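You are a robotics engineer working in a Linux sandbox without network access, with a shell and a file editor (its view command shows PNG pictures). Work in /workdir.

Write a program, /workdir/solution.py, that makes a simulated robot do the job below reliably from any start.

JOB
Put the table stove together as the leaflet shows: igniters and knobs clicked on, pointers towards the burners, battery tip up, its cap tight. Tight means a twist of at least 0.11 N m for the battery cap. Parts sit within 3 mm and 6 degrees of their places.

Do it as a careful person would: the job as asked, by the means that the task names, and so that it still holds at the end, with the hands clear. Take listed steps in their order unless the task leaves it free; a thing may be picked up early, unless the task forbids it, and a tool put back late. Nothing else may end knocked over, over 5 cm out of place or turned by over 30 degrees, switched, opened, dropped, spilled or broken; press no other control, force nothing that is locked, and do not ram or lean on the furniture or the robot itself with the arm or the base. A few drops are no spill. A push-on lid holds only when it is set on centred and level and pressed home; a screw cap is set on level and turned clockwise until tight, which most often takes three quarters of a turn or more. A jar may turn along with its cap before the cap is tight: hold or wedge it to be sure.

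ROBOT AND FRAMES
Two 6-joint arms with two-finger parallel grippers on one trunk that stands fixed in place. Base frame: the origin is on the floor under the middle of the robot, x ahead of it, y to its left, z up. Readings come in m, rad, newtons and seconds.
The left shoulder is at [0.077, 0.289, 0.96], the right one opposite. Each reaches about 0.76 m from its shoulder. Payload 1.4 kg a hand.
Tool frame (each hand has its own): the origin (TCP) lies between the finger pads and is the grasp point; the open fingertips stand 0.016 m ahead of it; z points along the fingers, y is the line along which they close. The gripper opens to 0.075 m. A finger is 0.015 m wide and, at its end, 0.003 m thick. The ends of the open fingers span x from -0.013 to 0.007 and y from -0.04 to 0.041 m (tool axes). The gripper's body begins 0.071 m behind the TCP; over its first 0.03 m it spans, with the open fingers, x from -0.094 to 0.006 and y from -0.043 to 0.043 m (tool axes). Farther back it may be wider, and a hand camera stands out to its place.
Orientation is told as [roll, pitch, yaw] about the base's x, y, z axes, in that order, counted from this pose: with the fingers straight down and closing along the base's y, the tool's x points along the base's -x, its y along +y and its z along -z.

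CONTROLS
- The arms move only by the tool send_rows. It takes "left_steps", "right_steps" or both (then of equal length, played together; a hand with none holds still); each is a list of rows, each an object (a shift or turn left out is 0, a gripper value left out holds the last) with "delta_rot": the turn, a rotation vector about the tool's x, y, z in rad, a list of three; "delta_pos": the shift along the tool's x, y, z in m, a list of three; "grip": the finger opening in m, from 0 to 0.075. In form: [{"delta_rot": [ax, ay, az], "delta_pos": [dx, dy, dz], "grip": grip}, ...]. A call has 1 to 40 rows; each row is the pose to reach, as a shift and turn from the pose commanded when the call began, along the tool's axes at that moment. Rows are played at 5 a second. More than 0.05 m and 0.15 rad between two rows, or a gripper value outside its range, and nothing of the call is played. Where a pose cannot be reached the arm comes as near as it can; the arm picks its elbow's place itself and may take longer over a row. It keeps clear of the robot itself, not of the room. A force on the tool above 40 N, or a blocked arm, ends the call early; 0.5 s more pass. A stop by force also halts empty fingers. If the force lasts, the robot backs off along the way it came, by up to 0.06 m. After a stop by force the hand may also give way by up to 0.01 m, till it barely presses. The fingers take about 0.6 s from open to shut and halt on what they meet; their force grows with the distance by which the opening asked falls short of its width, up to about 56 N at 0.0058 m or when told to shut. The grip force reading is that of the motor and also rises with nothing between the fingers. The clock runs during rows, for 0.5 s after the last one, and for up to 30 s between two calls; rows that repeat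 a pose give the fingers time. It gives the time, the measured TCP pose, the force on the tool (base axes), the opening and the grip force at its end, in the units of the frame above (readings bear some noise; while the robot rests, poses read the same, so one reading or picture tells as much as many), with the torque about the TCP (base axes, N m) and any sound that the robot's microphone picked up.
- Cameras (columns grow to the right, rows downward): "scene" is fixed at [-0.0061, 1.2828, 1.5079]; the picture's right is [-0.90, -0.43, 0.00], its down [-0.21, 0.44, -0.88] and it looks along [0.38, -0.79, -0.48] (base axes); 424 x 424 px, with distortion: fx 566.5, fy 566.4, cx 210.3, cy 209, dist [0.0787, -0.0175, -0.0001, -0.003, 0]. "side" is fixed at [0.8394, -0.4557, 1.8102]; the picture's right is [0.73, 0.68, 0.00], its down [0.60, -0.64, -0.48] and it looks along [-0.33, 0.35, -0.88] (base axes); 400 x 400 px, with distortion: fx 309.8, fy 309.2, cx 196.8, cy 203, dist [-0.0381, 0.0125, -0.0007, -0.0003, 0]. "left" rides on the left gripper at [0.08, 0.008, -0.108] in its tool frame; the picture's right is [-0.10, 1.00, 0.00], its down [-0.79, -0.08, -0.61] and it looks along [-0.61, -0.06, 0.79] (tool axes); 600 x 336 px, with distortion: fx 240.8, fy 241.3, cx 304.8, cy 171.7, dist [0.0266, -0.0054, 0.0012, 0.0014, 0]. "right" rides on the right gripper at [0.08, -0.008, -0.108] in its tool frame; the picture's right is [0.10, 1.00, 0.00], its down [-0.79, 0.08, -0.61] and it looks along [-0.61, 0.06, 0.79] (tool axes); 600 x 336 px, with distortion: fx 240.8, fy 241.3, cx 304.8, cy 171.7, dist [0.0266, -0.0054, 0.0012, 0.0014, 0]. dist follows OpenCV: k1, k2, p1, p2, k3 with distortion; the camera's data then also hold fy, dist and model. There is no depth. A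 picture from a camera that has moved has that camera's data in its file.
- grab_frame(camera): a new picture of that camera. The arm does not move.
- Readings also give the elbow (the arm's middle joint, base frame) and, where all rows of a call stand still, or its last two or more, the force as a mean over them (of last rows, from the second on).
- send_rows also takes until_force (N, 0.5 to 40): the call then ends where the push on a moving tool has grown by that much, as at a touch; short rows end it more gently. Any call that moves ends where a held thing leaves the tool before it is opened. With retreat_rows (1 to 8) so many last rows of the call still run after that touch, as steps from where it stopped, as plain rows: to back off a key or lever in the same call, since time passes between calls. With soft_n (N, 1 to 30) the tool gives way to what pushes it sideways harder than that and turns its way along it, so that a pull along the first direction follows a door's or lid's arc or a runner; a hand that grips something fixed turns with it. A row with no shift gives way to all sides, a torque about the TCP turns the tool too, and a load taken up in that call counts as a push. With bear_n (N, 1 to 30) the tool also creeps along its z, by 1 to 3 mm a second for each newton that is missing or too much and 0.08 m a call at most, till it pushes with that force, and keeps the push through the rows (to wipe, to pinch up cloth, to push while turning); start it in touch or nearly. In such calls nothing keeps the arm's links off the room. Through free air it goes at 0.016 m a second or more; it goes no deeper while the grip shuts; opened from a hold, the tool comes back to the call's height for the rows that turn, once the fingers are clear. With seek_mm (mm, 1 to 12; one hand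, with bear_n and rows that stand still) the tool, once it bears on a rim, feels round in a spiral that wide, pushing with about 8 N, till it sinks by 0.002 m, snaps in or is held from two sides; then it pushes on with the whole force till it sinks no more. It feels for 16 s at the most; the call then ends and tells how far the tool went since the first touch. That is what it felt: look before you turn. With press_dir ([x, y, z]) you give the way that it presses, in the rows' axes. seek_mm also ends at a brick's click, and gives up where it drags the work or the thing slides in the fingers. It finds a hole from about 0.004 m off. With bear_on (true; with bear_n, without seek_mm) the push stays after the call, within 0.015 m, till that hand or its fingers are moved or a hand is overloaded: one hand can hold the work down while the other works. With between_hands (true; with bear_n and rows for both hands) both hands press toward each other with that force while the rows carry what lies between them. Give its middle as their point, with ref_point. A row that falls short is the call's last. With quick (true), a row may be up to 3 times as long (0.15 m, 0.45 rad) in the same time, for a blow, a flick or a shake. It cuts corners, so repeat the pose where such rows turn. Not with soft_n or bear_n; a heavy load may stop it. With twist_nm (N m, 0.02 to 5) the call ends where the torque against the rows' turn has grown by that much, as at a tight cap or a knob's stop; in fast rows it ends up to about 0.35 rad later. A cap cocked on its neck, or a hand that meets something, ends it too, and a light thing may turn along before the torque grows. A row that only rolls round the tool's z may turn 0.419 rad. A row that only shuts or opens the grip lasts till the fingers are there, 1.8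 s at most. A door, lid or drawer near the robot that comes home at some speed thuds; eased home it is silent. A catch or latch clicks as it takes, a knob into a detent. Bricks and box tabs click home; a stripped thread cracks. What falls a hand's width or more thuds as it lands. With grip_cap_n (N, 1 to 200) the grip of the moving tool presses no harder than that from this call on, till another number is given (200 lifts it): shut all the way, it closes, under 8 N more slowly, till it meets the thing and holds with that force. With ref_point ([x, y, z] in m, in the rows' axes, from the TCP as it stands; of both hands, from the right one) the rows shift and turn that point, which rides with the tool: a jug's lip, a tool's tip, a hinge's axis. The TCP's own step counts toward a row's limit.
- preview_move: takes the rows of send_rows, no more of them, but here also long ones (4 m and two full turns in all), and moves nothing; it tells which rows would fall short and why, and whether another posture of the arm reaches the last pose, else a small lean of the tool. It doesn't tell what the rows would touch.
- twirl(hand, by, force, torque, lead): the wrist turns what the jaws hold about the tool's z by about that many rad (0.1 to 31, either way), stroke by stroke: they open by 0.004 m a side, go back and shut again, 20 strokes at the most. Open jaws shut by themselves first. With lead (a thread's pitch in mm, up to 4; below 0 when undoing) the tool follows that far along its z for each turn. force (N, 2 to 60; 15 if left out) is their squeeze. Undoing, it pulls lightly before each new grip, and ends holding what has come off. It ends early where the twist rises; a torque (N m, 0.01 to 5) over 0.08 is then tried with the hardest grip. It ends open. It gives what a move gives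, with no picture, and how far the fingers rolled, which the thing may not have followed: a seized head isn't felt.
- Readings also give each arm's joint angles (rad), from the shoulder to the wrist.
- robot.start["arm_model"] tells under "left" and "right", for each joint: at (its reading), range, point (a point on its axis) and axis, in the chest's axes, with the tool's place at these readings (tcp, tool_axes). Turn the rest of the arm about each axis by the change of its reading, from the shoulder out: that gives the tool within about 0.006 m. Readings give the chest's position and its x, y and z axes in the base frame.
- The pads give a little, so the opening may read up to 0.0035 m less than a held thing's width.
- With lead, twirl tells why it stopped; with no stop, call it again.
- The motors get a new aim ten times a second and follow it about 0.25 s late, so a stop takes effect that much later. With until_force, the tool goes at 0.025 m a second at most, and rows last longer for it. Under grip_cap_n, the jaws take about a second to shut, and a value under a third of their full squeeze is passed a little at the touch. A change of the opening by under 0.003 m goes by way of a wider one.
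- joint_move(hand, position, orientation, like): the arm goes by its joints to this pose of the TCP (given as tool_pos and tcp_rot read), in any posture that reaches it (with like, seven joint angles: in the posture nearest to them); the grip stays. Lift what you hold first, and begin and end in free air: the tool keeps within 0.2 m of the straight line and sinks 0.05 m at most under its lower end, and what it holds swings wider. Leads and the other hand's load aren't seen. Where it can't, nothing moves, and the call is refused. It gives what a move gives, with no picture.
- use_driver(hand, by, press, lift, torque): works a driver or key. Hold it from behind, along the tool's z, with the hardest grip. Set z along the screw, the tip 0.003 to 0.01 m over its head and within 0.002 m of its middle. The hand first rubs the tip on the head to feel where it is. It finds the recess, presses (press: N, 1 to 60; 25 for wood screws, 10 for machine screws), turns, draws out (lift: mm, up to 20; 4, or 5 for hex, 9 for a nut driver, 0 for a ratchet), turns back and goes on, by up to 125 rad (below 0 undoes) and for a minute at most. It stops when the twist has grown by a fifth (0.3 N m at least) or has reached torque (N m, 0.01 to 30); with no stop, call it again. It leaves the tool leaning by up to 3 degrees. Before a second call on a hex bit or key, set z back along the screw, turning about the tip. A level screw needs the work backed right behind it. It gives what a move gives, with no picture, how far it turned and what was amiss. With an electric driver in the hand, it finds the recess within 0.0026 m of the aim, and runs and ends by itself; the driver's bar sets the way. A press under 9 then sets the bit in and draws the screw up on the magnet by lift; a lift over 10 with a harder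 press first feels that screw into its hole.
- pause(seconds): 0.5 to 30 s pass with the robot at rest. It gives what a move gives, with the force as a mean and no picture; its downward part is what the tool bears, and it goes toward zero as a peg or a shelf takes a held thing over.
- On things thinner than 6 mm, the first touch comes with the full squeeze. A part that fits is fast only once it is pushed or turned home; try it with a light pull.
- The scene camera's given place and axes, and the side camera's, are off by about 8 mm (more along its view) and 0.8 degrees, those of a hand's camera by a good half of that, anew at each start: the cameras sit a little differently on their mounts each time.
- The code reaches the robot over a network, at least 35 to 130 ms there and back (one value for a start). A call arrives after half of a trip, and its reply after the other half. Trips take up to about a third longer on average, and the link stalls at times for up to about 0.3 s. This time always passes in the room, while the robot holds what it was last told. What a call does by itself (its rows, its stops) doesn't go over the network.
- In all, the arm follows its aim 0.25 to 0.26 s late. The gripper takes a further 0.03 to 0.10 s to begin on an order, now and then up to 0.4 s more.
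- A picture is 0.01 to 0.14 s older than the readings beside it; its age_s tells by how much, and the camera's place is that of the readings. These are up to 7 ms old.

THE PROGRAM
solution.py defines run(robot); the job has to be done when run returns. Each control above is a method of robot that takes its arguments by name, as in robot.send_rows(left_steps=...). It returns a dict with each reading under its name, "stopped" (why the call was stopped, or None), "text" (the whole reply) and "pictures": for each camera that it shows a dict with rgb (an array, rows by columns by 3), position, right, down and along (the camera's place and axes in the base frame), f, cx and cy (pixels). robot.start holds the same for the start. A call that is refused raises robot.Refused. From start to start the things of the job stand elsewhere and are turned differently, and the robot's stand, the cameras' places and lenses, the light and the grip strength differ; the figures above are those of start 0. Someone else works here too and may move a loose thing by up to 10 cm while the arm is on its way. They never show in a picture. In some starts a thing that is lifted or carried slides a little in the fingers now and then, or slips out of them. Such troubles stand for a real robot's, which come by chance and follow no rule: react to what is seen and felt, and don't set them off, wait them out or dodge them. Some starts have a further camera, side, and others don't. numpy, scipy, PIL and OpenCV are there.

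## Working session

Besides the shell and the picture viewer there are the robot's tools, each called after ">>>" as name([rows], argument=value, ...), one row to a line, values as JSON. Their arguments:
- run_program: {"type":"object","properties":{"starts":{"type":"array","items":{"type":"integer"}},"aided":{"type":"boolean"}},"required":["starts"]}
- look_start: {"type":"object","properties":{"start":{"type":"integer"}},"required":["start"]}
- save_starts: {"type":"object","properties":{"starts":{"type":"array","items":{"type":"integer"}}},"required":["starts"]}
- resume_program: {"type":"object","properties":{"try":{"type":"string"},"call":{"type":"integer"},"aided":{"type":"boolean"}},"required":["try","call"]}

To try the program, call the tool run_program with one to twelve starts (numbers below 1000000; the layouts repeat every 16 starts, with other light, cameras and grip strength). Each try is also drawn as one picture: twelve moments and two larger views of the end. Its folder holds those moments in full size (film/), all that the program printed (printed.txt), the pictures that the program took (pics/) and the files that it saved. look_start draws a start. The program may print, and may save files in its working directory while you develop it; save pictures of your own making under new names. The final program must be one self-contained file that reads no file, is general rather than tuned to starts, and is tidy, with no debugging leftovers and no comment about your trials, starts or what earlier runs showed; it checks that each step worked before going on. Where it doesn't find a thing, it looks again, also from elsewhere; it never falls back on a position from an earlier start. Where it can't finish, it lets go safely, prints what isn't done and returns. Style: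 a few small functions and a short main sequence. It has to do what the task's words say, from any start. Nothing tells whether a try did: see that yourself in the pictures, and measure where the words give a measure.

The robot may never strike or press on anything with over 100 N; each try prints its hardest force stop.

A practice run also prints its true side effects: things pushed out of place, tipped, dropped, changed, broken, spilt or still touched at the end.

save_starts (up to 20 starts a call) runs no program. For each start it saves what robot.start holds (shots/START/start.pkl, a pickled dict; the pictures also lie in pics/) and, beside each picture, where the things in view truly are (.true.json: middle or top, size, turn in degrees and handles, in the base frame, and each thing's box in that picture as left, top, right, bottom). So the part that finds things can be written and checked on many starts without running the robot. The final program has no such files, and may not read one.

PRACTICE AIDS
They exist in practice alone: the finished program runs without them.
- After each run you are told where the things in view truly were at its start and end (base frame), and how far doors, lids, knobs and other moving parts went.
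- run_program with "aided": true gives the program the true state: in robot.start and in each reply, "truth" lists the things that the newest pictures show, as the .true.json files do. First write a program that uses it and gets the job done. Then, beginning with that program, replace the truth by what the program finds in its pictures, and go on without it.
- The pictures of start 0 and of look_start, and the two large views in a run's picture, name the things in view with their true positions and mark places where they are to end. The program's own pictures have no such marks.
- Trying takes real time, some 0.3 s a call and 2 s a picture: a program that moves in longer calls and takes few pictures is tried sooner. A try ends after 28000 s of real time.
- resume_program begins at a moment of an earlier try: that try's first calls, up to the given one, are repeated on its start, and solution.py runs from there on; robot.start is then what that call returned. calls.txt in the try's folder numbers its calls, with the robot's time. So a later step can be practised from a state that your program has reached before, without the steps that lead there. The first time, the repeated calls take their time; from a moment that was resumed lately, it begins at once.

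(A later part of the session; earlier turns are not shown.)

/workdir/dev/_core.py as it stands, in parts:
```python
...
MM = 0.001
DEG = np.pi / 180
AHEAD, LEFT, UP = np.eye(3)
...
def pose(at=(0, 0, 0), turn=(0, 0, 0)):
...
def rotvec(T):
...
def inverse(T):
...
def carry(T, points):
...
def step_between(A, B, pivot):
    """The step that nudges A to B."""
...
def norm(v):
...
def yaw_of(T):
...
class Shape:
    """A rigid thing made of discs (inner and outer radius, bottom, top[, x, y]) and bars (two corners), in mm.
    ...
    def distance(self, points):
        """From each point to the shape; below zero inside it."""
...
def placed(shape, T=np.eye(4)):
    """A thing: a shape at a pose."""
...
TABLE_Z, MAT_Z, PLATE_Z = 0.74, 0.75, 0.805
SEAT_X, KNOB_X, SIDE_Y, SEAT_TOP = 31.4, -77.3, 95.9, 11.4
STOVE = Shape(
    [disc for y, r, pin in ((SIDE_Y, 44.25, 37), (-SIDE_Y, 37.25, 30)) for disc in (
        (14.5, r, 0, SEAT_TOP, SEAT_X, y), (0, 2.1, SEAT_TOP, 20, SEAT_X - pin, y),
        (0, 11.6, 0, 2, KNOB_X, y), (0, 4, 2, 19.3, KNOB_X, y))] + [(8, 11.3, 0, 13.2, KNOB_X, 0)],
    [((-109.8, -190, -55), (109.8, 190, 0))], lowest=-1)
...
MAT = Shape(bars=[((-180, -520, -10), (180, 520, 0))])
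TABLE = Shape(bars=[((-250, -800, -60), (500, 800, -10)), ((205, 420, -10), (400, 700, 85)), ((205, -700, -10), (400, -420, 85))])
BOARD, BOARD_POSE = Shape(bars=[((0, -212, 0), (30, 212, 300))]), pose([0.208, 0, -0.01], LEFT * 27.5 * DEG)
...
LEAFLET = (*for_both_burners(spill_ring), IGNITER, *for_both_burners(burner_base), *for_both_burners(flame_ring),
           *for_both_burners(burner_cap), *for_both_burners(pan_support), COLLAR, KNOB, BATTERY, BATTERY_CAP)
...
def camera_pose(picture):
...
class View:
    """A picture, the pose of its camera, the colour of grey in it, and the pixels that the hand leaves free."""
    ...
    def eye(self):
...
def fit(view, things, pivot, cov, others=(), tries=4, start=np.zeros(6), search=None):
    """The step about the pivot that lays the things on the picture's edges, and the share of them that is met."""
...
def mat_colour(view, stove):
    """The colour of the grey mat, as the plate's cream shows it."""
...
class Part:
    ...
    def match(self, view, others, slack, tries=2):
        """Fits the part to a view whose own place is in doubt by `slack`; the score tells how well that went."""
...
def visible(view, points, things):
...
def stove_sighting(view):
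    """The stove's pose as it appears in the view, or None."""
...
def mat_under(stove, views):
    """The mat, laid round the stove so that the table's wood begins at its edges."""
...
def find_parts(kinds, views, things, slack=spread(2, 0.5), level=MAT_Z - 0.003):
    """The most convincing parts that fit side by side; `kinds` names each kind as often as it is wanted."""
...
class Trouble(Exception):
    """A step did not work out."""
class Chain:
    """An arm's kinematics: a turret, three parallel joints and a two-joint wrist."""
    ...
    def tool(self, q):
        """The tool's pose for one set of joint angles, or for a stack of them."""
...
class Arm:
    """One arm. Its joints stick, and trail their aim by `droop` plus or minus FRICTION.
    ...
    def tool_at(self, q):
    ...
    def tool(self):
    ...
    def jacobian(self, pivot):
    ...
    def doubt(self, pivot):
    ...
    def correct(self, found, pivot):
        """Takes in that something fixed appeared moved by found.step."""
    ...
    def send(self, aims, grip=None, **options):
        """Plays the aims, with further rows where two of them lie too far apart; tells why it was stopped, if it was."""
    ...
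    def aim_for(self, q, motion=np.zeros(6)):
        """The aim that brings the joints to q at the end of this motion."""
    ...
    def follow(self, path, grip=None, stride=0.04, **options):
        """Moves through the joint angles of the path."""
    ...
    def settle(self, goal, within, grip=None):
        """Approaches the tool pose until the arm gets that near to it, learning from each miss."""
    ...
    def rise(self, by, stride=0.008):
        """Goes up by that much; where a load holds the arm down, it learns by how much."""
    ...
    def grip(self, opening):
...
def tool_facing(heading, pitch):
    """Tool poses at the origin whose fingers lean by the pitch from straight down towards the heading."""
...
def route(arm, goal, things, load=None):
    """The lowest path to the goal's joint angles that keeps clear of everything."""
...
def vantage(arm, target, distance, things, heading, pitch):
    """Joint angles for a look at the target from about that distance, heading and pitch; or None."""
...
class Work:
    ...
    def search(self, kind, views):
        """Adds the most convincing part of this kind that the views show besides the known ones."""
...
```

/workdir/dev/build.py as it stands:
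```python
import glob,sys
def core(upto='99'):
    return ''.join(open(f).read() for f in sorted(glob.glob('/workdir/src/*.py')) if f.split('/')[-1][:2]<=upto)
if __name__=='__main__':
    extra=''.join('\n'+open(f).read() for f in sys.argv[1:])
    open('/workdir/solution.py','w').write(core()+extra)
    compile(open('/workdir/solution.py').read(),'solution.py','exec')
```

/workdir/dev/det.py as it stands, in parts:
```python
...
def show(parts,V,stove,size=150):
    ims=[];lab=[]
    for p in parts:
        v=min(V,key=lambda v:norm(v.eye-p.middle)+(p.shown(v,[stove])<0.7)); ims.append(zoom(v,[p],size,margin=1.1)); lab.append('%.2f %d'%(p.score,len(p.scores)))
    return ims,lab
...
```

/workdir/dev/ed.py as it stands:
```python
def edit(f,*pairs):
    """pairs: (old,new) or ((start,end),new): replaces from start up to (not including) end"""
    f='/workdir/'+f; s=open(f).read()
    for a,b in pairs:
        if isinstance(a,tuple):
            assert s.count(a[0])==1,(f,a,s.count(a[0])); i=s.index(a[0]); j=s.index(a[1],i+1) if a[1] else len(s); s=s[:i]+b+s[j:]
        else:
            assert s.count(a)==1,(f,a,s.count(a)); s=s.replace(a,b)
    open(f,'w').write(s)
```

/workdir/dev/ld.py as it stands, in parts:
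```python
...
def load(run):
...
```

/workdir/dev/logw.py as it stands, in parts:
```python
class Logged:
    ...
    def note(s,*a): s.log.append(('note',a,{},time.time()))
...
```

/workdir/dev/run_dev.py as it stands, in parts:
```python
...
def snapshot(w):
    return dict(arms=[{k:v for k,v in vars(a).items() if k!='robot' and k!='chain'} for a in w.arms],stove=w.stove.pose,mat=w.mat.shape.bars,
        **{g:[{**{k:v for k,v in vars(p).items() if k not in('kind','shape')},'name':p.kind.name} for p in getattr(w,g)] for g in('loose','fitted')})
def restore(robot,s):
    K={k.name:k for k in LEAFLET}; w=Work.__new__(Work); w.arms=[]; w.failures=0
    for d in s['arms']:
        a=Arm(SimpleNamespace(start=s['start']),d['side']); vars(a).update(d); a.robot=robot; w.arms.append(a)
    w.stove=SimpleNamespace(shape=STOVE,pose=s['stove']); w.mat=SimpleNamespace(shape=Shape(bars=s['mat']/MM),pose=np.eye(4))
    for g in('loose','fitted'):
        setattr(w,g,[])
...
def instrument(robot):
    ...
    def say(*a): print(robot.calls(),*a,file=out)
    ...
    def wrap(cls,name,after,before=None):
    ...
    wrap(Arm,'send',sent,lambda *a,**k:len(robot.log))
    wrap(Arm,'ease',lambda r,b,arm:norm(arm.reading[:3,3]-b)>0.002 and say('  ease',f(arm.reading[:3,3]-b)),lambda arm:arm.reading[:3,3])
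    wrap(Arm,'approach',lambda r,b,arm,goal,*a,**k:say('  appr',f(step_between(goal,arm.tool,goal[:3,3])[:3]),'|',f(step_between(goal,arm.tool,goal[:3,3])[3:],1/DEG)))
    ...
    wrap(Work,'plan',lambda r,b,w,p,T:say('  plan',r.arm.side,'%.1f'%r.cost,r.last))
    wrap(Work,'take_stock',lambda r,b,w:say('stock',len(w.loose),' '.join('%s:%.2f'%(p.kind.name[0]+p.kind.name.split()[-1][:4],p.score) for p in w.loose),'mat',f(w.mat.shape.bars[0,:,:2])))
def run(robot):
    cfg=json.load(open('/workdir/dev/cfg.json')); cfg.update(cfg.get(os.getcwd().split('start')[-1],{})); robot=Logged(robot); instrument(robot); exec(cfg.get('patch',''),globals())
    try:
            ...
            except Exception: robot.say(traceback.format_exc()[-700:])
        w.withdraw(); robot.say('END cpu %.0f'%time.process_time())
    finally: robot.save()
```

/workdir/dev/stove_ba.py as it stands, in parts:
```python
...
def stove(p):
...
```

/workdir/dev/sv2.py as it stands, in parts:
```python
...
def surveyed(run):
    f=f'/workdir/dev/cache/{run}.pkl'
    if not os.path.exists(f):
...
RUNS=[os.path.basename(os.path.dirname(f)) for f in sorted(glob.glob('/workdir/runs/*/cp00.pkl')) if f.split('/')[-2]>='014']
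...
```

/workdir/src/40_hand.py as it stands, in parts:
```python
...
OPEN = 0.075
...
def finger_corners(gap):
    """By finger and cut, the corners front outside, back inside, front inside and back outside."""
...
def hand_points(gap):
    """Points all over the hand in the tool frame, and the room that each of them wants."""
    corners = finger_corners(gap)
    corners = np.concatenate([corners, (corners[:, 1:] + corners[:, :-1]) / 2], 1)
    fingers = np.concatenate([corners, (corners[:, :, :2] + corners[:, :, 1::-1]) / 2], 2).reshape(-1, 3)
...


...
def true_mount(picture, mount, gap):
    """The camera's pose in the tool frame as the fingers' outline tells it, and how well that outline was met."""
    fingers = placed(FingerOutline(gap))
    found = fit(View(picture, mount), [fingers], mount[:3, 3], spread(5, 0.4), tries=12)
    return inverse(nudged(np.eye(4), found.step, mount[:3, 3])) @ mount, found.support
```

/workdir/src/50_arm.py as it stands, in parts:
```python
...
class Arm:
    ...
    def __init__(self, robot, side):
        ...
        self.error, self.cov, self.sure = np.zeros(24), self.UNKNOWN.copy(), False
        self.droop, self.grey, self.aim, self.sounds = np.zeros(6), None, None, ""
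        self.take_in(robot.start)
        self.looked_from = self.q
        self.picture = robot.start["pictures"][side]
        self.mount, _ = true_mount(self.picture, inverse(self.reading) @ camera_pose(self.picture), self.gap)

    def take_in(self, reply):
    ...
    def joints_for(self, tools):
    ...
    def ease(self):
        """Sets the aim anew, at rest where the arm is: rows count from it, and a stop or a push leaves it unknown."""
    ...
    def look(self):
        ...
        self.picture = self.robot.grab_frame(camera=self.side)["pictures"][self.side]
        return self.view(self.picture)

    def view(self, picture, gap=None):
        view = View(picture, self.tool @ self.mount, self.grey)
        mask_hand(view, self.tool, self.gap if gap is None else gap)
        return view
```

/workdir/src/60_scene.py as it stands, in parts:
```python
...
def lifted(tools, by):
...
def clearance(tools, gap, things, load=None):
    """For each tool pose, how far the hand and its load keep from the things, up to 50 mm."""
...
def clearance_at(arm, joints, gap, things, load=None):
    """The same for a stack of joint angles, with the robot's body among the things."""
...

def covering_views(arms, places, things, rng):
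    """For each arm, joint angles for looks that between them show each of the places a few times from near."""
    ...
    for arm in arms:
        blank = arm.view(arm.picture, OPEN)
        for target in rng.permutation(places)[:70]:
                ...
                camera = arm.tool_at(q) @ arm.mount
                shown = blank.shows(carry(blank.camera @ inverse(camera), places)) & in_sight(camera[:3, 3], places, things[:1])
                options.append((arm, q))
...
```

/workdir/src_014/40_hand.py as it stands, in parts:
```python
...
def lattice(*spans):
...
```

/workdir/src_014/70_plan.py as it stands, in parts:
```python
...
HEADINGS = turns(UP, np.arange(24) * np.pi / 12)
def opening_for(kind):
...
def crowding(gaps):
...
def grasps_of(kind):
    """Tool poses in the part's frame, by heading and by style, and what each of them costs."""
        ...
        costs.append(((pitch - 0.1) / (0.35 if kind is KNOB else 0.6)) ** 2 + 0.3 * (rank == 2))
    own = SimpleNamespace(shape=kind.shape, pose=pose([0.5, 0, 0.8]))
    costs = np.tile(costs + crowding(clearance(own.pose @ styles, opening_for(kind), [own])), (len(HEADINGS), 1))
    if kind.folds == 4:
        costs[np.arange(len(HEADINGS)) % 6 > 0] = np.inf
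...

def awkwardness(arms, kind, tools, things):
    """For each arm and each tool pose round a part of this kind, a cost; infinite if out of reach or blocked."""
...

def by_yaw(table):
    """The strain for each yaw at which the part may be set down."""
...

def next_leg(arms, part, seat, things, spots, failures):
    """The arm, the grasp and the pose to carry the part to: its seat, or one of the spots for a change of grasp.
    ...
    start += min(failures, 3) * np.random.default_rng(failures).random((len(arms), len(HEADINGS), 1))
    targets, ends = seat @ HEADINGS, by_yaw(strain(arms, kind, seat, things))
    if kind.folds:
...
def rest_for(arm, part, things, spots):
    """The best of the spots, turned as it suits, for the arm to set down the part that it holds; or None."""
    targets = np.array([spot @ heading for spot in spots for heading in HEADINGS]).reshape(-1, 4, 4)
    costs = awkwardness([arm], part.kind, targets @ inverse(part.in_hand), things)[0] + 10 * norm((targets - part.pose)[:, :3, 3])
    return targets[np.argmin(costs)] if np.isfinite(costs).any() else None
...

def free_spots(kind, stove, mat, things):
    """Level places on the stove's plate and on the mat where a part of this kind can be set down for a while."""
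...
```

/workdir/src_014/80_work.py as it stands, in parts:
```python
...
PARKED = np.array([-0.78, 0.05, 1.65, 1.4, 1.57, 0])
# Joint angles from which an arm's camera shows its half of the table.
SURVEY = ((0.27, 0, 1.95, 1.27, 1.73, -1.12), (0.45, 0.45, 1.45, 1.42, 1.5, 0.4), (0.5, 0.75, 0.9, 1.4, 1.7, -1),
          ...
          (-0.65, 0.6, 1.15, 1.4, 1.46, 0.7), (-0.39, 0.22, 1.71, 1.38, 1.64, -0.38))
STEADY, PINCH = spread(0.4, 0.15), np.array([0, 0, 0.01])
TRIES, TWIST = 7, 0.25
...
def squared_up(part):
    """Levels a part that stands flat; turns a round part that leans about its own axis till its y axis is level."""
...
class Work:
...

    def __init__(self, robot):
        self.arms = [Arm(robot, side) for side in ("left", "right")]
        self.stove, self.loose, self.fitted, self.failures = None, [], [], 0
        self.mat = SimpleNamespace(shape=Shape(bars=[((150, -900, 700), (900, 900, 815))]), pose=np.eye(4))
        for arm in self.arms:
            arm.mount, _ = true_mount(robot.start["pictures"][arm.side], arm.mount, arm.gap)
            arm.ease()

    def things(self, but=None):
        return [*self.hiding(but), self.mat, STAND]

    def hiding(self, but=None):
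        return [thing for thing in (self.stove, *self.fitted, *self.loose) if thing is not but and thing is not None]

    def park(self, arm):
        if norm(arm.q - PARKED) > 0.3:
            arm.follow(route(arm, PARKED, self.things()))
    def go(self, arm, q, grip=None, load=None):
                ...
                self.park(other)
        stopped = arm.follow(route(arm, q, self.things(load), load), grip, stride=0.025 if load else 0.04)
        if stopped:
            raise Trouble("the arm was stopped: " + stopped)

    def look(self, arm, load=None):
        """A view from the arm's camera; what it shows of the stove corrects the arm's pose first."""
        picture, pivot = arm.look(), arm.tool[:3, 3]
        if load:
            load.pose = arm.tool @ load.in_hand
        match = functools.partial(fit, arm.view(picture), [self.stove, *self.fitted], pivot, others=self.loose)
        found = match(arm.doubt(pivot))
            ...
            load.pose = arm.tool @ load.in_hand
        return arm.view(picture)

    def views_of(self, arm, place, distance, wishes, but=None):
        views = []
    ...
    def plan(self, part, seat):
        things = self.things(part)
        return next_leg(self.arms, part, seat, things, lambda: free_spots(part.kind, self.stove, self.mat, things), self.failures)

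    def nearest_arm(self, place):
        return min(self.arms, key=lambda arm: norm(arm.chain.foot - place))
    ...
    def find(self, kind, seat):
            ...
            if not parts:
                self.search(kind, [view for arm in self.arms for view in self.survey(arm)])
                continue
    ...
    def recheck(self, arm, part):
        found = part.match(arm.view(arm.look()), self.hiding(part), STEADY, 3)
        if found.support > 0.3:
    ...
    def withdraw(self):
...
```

```bash
cd /workdir; python - <<'E'
import glob,re,numpy as np,collections
R=collections.defaultdict(lambda:[[],[],[]]); A=[[],[],[]]
for d in sorted(glob.glob('runs/014*/trace.txt')):
    k=None;i=0;inpick=False;j=0
    for l in open(d):
        m=re.match(r'\d+ == (\d+) (.*) cpu',l)
        if m:k=m[2].replace('large ','').replace('small ','')
        if ' plan ' in l: i=0;j=0
        m=re.search(r'recheck (\S+) sur (\S+) step (\S+) (\S+) (\S+)',l)
        if m: R[k][min(i,2)].append((float(m[1]),np.linalg.norm([float(x) for x in m.groups()[2:]]))); i+=1; inpick=True
        if 'picked' in l or 'TROUBLE' in l: inpick=False
        m=re.search(r'appr (\S+) (\S+) (\S+) \|',l)
        if m and inpick: A[min(j,2)].append([float(x) for x in m.groups()]); j+=1
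for k,v in R.items(): print(k.ljust(12),' | '.join('n%d sup %s st %s'%(len(x),np.percentile(np.array(x)[:,0],(0,10,50)).round(2),np.percentile(np.array(x)[:,1],(50,95)).round(1)) for x in v if x))
for a in A: a=np.array(a); print(len(a),'lat',np.percentile(np.hypot(a[:,0],a[:,1]),(50,75,90,98)).round(1),'z',np.percentile(a[:,2],(2,10,50,90,98)).round(1))
E
```

```text
spill ring   n20 sup [0.48 0.5  0.58] st [2.  3.1] | n20 sup [0.49 0.5  0.56] st [0.6 1.4] | n22 sup [0.49 0.5  0.54] st [0.5 0.9]
burner base  n21 sup [0.54 0.56 0.63] st [0.8 2.1] | n21 sup [0.06 0.54 0.61] st [0.5 1.1] | n17 sup [0.1  0.56 0.63] st [0.3 0.8]
flame ring   n36 sup [0.18 0.6  0.73] st [1.2 3.6] | n34 sup [0.11 0.53 0.69] st [0.6 1.3] | n36 sup [0.06 0.22 0.67] st [0.3 0.7]
burner cap   n31 sup [0.03 0.78 0.85] st [0.6 1.6] | n30 sup [0.59 0.67 0.82] st [0.5 0.9] | n25 sup [0.55 0.6  0.79] st [0.2 0.5]
pan support  n31 sup [0.04 0.77 0.88] st [1.  3.4] | n29 sup [0.8  0.83 0.88] st [0.6 1.6] | n31 sup [0.8  0.81 0.88] st [0.3 1. ]
knob collar  n24 sup [0.64 0.74 0.82] st [0.9 2. ] | n24 sup [0.58 0.69 0.76] st [0.5 1.1] | n22 sup [0.08 0.64 0.76] st [0.4 0.9]
knob         n25 sup [0.01 0.71 0.8 ] st [1.1 3.3] | n24 sup [0.51 0.58 0.7 ] st [0.7 1. ] | n26 sup [0.51 0.56 0.68] st [0.5 0.7]
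battery cap  n9 sup [0.63 0.65 0.68] st [1.2 2.1] | n9 sup [0.59 0.6  0.63] st [0.6 0.9] | n10 sup [0.58 0.59 0.64] st [0.4 1.1]
igniter      n12 sup [0.47 0.48 0.56] st [0.8 2.9] | n12 sup [0.06 0.31 0.51] st [0.4 1. ] | n16 sup [0.07 0.17 0.46] st [0.4 0.6]
battery      n6 sup [0.16 0.38 0.62] st [0.7 1.5] | n5 sup [0.59 0.59 0.6 ] st [0.4 0.9] | n4 sup [0.59 0.61 0.7 ] st [0.2 0.4]
208 lat [ 1.8  3.   6.  21.6] z [-7.2 -3.  -0.4  2.9  5.5]
189 lat [ 1.1  1.9  3.1 11.8] z [-4.8 -1.9  0.1  2.2  4.1]
287 lat [ 1.4  2.4  5.1 37.9] z [-3.6 -1.7  0.5  4.7  6.6]
```

```bash
cd /workdir; cat > /tmp/e3.py <<'E'
import sys; sys.path.insert(0,'/workdir/dev')
from ed import edit
edit('src/40_hand.py',
('''    """Points all over the hand in the tool frame, and the room that each of them wants."""
    corners = finger_corners(gap)
''','''    """Points all over the hand in the tool frame, at one gap or several, and the room that each of them wants."""
    corners = np.vstack([finger_corners(one) for one in np.ravel(gap)])
'''))
edit('src/50_arm.py',
('''        self.droop, self.grey, self.aim, self.sounds = np.zeros(6), None, None, ""
''','''        self.droop, self.grey, self.aim, self.sounds, self.failed = np.zeros(6), None, None, "", []
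'''),
('''        self.mount, _ = true_mount(self.picture, inverse(self.reading) @ camera_pose(self.picture), self.gap)
''','''        self.mount = true_mount(self.picture, inverse(self.reading) @ camera_pose(self.picture), self.gap)
        self.ease()
'''),
('''    def view(self, picture, gap=None):
        view = View(picture, self.tool @ self.mount, self.grey)
''','''    def view(self, gap=None):
        """The last picture, from where the camera is now taken to be."""
        view = View(self.picture, self.tool @ self.mount, self.grey)
'''),
('return self.view(self.picture)','return self.view()'))
edit('src/40_hand.py',
("tells it, and how well that outline was met.","tells it."),(" @ mount, found.support"," @ mount"))
edit('src/60_scene.py',('arm.view(arm.picture, OPEN)','arm.view(OPEN)'),('def covering_views(arms, places, things, rng)','def covering_views(arms, places, stove, things, rng)'),('things[:1])','[stove])'))
edit('src/70_plan.py',
(('def awkwardness','def by_yaw'),'''def awkwardness(arm, kind, tools, things):
    """A cost for each tool pose round a part of this kind: infinite if out of reach or blocked, high near one that failed."""
    room = np.minimum(*(arm.chain.room(arm.joints_for(lifted(tools, up))) for up in (0, 0.025)))
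    reached, costs = room > 0.02, np.full(room.shape, np.inf)
    if reached.any():
        tools = tools[reached]
        gaps = clearance_at(arm, arm.joints_for(lifted(tools, 0.002)), (opening_for(kind), kind.width), things)
        again = sum(np.exp(-norm((tools - T)[:, :3, 3]) / 0.04 - norm(rotvec(inverse(T) @ tools)) / 0.4) for T in arm.failed)
        costs[reached] = 4 * np.exp(-room[reached] / 0.12) + crowding(gaps) + 5 * again
    return costs


def strain(arms, kind, T, things):
    return np.array([awkwardness(arm, kind, T @ grasps_of(kind)[0], things) for arm in arms])


'''),
(('def next_leg','    targets, ends = seat'),'''def next_leg(arms, part, seat, things, spots):
    """The arm, the grasp and the pose to carry the part to: its seat, or one of the spots for a change of grasp."""
    kind, (grasps, style), change = part.kind, grasps_of(part.kind), 4
    start = strain(arms, kind, part.pose, things) + style
'''),
('awkwardness([arm], part.kind, targets @ inverse(part.in_hand), things)[0]','awkwardness(arm, part.kind, targets @ inverse(part.in_hand), things)'),
('''    own = SimpleNamespace(shape=kind.shape, pose=pose([0.5, 0, 0.8]))
    costs = np.tile(costs + crowding(clearance(own.pose @ styles, opening_for(kind), [own])), (len(HEADINGS), 1))
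''','''    costs = np.tile(costs + crowding(clearance(np.array(styles), opening_for(kind), [placed(kind.shape)])), (len(HEADINGS), 1))
'''),
(('def free_spots',None),'''def free_spots(part, stove, mat, things):
    """Poses on the stove's plate and on the mat in which the part can be set down for a while, the roomiest first."""
    r, spots = part.shape.top / 2 if part.lying else part.shape.radius, []
    x, y = 108 - r / MM, 188 - r / MM
    places = np.vstack([carry(stove.pose, lattice((-x, x, 13), (-y, y, 25), (0, 0, 1))),
                        carry(mat.pose, lattice((-x - 66, x + 50, 18), (-y - 320, y + 320, 45), (0, 0, 1)))])
    angles = np.arange(16) * np.pi / 8
    around = np.outer([0, 0.5, 1], np.c_[np.cos(angles), np.sin(angles), 0 * angles]).reshape(-1, 3) * r + UP * 0.012
    points = (places[:, None] + around).reshape(-1, 3)
    gaps = np.min([thing.shape.distance(carry(inverse(thing.pose), points)) for thing in things], 0)
    return spots


'''))
E
python /tmp/e3.py
```

```text
(no output)
```

```bash
cd /workdir; cat > /tmp/e4.py <<'E'
import sys; sys.path.insert(0,'/workdir/dev')
from ed import edit
edit('src/70_plan.py',
(('def free_spots',None),'''def free_spots(part, stove, mat, others):
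    """Poses on the stove's plate and on the mat in which the part can be set down for a while, the roomiest first."""
    def inside(thing, x, y):
        return carry(thing.pose, lattice((r / MM - x, x - r / MM, 15), (r / MM - y, y - r / MM, 36), (0, 0, 1)))

    r, spots = max(part.shape.radius, part.lying * part.shape.top / 2), []
    floor = inside(mat, 175, 515)
    places = np.vstack([inside(stove, 108, 188), floor[STOVE.distance(carry(inverse(stove.pose), floor)) > r + 0.02]])
    centres = np.vstack([carry(stove.pose, np.pad(STOVE.discs[:, 4:], ((0, 0), (0, 1)))), *(other.middle for other in others)])
    gaps = (norm((places[:, None] - centres)[..., :2]) - np.r_[STOVE.discs[:, 1], [other.shape.radius for other in others]]).min(1) - r
    for i in np.argsort(0.05 * norm(places[:, :2] - [0.4, 0]) - gaps.clip(None, 0.03)):
        if gaps[i] > 0.008 and len(spots) < 30 and all(norm(places[i] - spot) > 0.06 for spot in spots):
            spots.append(places[i])
    flat = pose(UP * part.shape.radius, LEFT * np.pi / 2) @ pose(-UP * part.shape.top / 2)
    return [pose(spot) for spot in spots] + [pose(spot) @ turn @ flat for spot in spots[:5 * part.lying] for turn in HEADINGS[::3]]


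'''),
('''    targets = np.array([spot @ heading for spot in spots for heading in HEADINGS]).reshape(-1, 4, 4)
''','''    targets = (np.reshape(spots, (-1, 1, 4, 4)) @ HEADINGS).reshape(-1, 4, 4)
'''))
edit('src/80_work.py',
(('# Joint angles from which an arm','STEADY, PINCH'),''),
(('    def __init__(self, robot):','    def park'),'''    def __init__(self, robot):
        self.arms = [Arm(robot, side) for side in ("left", "right")]
        self.stove, self.mat, self.loose, self.fitted = None, None, [], []
        self.furniture = [placed(Shape(bars=[((170, -900, 700), (900, 900, 815))]))]
        self.rng = np.random.default_rng(0)

    def parts(self, but=None):
        return [part for part in self.fitted + self.loose if part is not but]

    def hiding(self, but=None):
        return [self.stove, *self.parts(but)] if self.stove else []

    def things(self, but=None):
        return self.hiding(but) + self.furniture

'''),
(('        stopped = arm.follow(route(arm, q, self.things(load)','    def look'),'''        stopped = arm.follow(route(arm, q, self.things(load), load), grip, stride=0.025 if load else 0.04)
        if stopped or norm((arm.tool - arm.tool_at(q))[:3, 3]) > 0.04:
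            raise Trouble("the arm was stopped on its way")

'''),
('''        picture, pivot = arm.look(), arm.tool[:3, 3]
''','''        view, pivot = arm.look(), arm.tool[:3, 3]
'''),
('functools.partial(fit, arm.view(picture), [','functools.partial(fit, view, ['),
(('        return arm.view(picture)\n\n    def views_of','    def nearest_arm'),'''        return arm.view()

    def views_from(self, stations):
        """A view from each arm and its joint angles, as far as the arms get there."""
        views = []
        for arm, q in stations:
            with contextlib.suppress(Trouble):
                arm.droop = np.zeros(6)
                if norm(q - arm.q) > 0.1:
                    self.go(arm, q, OPEN)
                views.append(self.look(arm))
        return views

    def views_of(self, arm, place, distance, wishes, but=None):
        options = (vantage(arm, place, distance, self.things(but), *wish) for wish in wishes)
        return self.views_from((arm, q) for q in options if q is not None)

    def find_stove(self, arm):
        for x, y, heading in ((0.52, 0, 0), (0.44, -0.08, 0), (0.6, 0, 0), (0.52, 0.12, 30), (0.52, -0.12, -30), (0.4, 0.05, 0)):
            self.go(arm, vantage(arm, np.array([x, y, PLATE_Z]), 0.31, self.things(), heading, -15), OPEN)
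            seen = stove_sighting(arm.look())
            if seen is not None:
                self.stove = self.stove or placed(STOVE, pose([*seen[:2, 3], PLATE_Z], UP * yaw_of(seen)))
                pivot = self.stove.pose[:3, 3]
                start = step_between(self.stove.pose, seen, pivot)
                arm.correct(fit(arm.view(), [self.stove], pivot, arm.doubt(pivot), tries=0, start=start), pivot)
                arm.grey = mat_colour(arm.view(), self.stove)
                return
        raise Trouble("the stove was not found")

    def survey(self):
        """Views of the whole table, from other places each time."""
        places = carry(self.mat.pose, lattice((-240, 240, 19), (-630, 630, 48), (12, 12, 1)))
        places[STOVE.distance(carry(inverse(self.stove.pose), places)) < 0, 2] = PLATE_Z + 0.025
        return self.views_from(covering_views(self.arms, places, self.stove, self.things(), self.rng))

    def take_stock(self):
        for arm in self.arms:
            self.find_stove(arm)
            place = self.stove.pose[:3, 3] + [-0.02, 0.05 * np.sign(arm.chain.foot[1]), 0.012]
            self.views_of(arm, place, 0.22, ((70, -15), (-70, -5), (0, 30)))
        self.mat = placed(MAT, pose([*self.stove.pose[:2, 3], MAT_Z]))
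        self.furniture.append(placed(BOARD, self.mat.pose @ pose(-0.03 * AHEAD) @ BOARD_POSE))
        views = self.survey()
        self.mat = mat_under(self.stove, views)
        self.furniture = [self.mat, placed(TABLE, self.mat.pose), placed(BOARD, self.mat.pose @ BOARD_POSE)]
        self.loose = find_parts([kind for kind in LEAFLET for _ in kind.seats], views, [self.stove])
        for part in self.loose:
            squared_up(part)

    def spots_for(self, part):
        return free_spots(part, self.stove, self.mat, self.parts(part))

    def plan(self, part, seat):
        return next_leg(self.arms, part, seat, self.things(part), lambda: self.spots_for(part))

'''),
('self.search(kind, [view for arm in self.arms for view in self.survey(arm)])','self.search(kind, self.survey())'),
('part.match(arm.view(arm.look()), self.hiding(part), STEADY, 3)','part.match(arm.look(), self.hiding(part), STEADY, 3)'),
('''        things = self.things(part)
        rest = rest_for(arm, part, things, free_spots(part.kind, self.stove, self.mat, things))
''','''        rest = rest_for(arm, part, self.things(part), self.spots_for(part))
'''))
edit('dev/run_dev.py',
("mat=w.mat.shape.bars,","mat=w.mat.pose,"),
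("w.arms=[]; w.failures=0","w.arms=[]; w.rng=np.random.default_rng(s['calls'])"),
("a=Arm(SimpleNamespace(start=s['start']),d['side']); vars(a).update(d); a.robot=robot; w.arms.append(a)","a=Arm.__new__(Arm); a.chain=Chain(s['start'],d['side']); vars(a).update(d); a.robot=robot; w.arms.append(a)"),
("w.mat=SimpleNamespace(shape=Shape(bars=s['mat']/MM),pose=np.eye(4))","T=s['mat']; w.mat=placed(MAT,T); w.furniture=[w.mat,placed(TABLE,T),placed(BOARD,T@BOARD_POSE)]"),
("f(w.mat.shape.bars[0,:,:2])","f(w.mat.pose[:2,3])"),
("    wrap(Arm,'ease',lambda r,b,arm:norm","    wrap(Arm,'ease',lambda r,b,arm:norm"),
("        w.withdraw(); robot.say","        globals().get('experiment',lambda w,r:0)(w,robot); w.withdraw(); robot.say"),
("exec(cfg.get('patch',''),globals())","exec(open('/workdir/dev/'+cfg['patch']).read() if cfg.get('patch') else '',globals())"))
E
python /tmp/e4.py; cat > dev/t_cov.py <<'E'
from mos import *
import run_dev
def fake_work(r):
    g=dict(globals()); exec(open('/workdir/dev/run_dev.py').read(),g)
    s=pickle.load(open(f'/workdir/runs/{r}/cp00.pkl','rb')); D=surveyed(r)
    if s['mat'].shape!=(4,4): s['mat']=mat_under(D.stove,D.views).pose
    w=g['restore'](None,s)
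    for a in w.arms: a.picture=s['start']['pictures'][a.side]; a.failed=[]
    return w,D
if __name__=='__main__':
  for r in (RUNS[0],RUNS[1],RUNS[9]):
    w,D=fake_work(r); w.loose=[]; w.furniture=[placed(Shape(bars=[((170, -900, 700), (900, 900, 815))])),w.furniture[2]]
    places = carry(w.mat.pose, lattice((-240, 240, 19), (-630, 630, 48), (12, 12, 1)))
    places[STOVE.distance(carry(inverse(w.stove.pose), places)) < 0, 2] = PLATE_Z + 0.025
    t=time.time(); C=covering_views(w.arms,places,w.stove,w.things(),w.rng); print(len(C),'%.1fs'%(time.time()-t))
    tot=0
    for a,q in C:
        a.q=q; v=a.view(OPEN); tot=tot+visible(v,places,[w.stove])*(norm(places-v.eye)<0.37)
    print('\n'.join(''.join(str(min(int(x),9)) for x in row[::-1]) for row in tot.reshape(48,19).T[::-2]))
E
python dev/t_cov.py
```

```text
24 0.7s
111111122211111122111111222211111001222221222110
111122233333222211000011111222121122444345445320
111322444355554330000000000000234455445556555543
124444444446543332334431233334445556555656556541
223544332232445533235554333333355554555434553332
435555454331244434455554224455434443334543344444
333333443333434435123453024444444544333333343333
333333333443333543445653333444344443333233324432
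333333334334222244455533333444443333333123333332
211122112223222123334223333333223333311122333222
24 0.6s
000011111111111110000000000000000011122221100000
000001122222222211100000000000001244444433333211
000000133344444430000000000000012346555554444333
001234445554444334442332222222102345576656654443
013444444434445335333443323234434444555566665553
224555555433324434443334443234434445655454453333
234444433332223335645555534433443444476664444333
333333343433344555534554323334333454444553334322
333344332222244444666333333333433333322333333222
223333222222233333444412222222333333221222222111
24 0.9s
012223433322322211111133333343323332233333332111
123444444433233333323433333445432333323344434432
233444444433333330000000001111123344423345543333
111344455443345545422223433444333444333334554332
133333235423355445221111324322233423123333444332
133333444332345445423233454443343444334332233332
112233343333333335432223333445444443344333333333
022233443445444444333222332355654434434443233333
112234422244223443333222333334443224434444211222
111333323333223333222111112222234222233333111112
```

```bash
cd /workdir; cat > dev/exp1.py <<'E'
def experiment(w,robot):
    L=int(os.getcwd().split('start')[-1])%16; f=lambda v,k=1e3:' '.join('%.1f'%x for x in np.ravel(v)*k)
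    def tool(arm,p,pitch):
        d=p-arm.chain.foot; T=tool_facing([np.arctan2(d[1],d[0])],[pitch*DEG])[0]; T[:3,3]=p-T[:3,:3]@[0.001,0,0.0153]; return T
    if L in (15,8):
        for arm,pt,pitch in ((w.arms[0],(-30,0,0),10 if L==15 else 20),(w.arms[1],(85,0,0),35 if L==15 else 45)):
            T=tool(arm,carry(w.stove.pose,np.array(pt)*MM),pitch); w.go(arm,arm.joints_for(lifted(T,0.03)),0); w.look(arm); arm.settle(lifted(T,0.002),0.002)
            q0=arm.joints_for(T); J=arm.jacobian(carry(T,[0,0,.0153]))[:3]; robot.note('press0',arm.side,q0,J)
            for F in ([0,0,0],[0,0,-5],[0,0,-10],[0,0,-15],[0,0,-20],[0,4,-20],[0,-4,-20],[4,0,-20],[-4,0,-20],[0,0,-25],[0,0,-30],[0,0,-10],[0,0,0]):
                aim=arm.aim_for(q0+J.T@F/np.array([80,80,80,20,20,20])); s=arm.send([aim]*5); R=robot.log[-1][2] if robot.log[-1][0]=='send_rows' else {}
                robot.note('press',arm.side,F,aim,arm.reading,R.get(arm.side+'_ft_force'),R.get(arm.side+'_moment'))
                robot.say('press',F,s,f(R.get(arm.side+'_ft_force',0),1),'|',f(step_between(T,arm.tool,carry(T,[0,0,.0153]))[:3]),'|',f(step_between(T,arm.tool,T[:3,3])[3:],1/DEG))
            arm.rise(0.04)
    if L in (9,1):
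        arm=w.arms[0]; p=carry(w.stove.pose,np.array([KNOB_X,0,3])*MM); T=tool(arm,p,20 if L==9 else 30)
        w.go(arm,arm.joints_for(lifted(T,0.04)),0.045); w.look(arm); arm.settle(T,0.002); arm.grip(0); robot.say('gap',arm.gap)
        for d in (10,20,30,45,60,75,90):
            s=arm.follow([arm.joints_for(pose(-AHEAD*d*MM)@T)],stride=0.004); R=robot.log[-1][2]
            robot.say('drag',d,s,f(R.get(arm.side+'_ft_force',0),1),f((arm.tool-T)[:3,3]),arm.gap)
            if s or (arm.tool-T)[0,3]<-0.035: break
        arm.ease(); arm.grip(0.045); arm.rise(0.05); w.look(arm)
E
echo '{"stop":0,"patch":"exp1.py"}' > dev/cfg.json; python dev/build.py dev/logw.py dev/run_dev.py; python -c "import solution"
```

```text
(no output)
```

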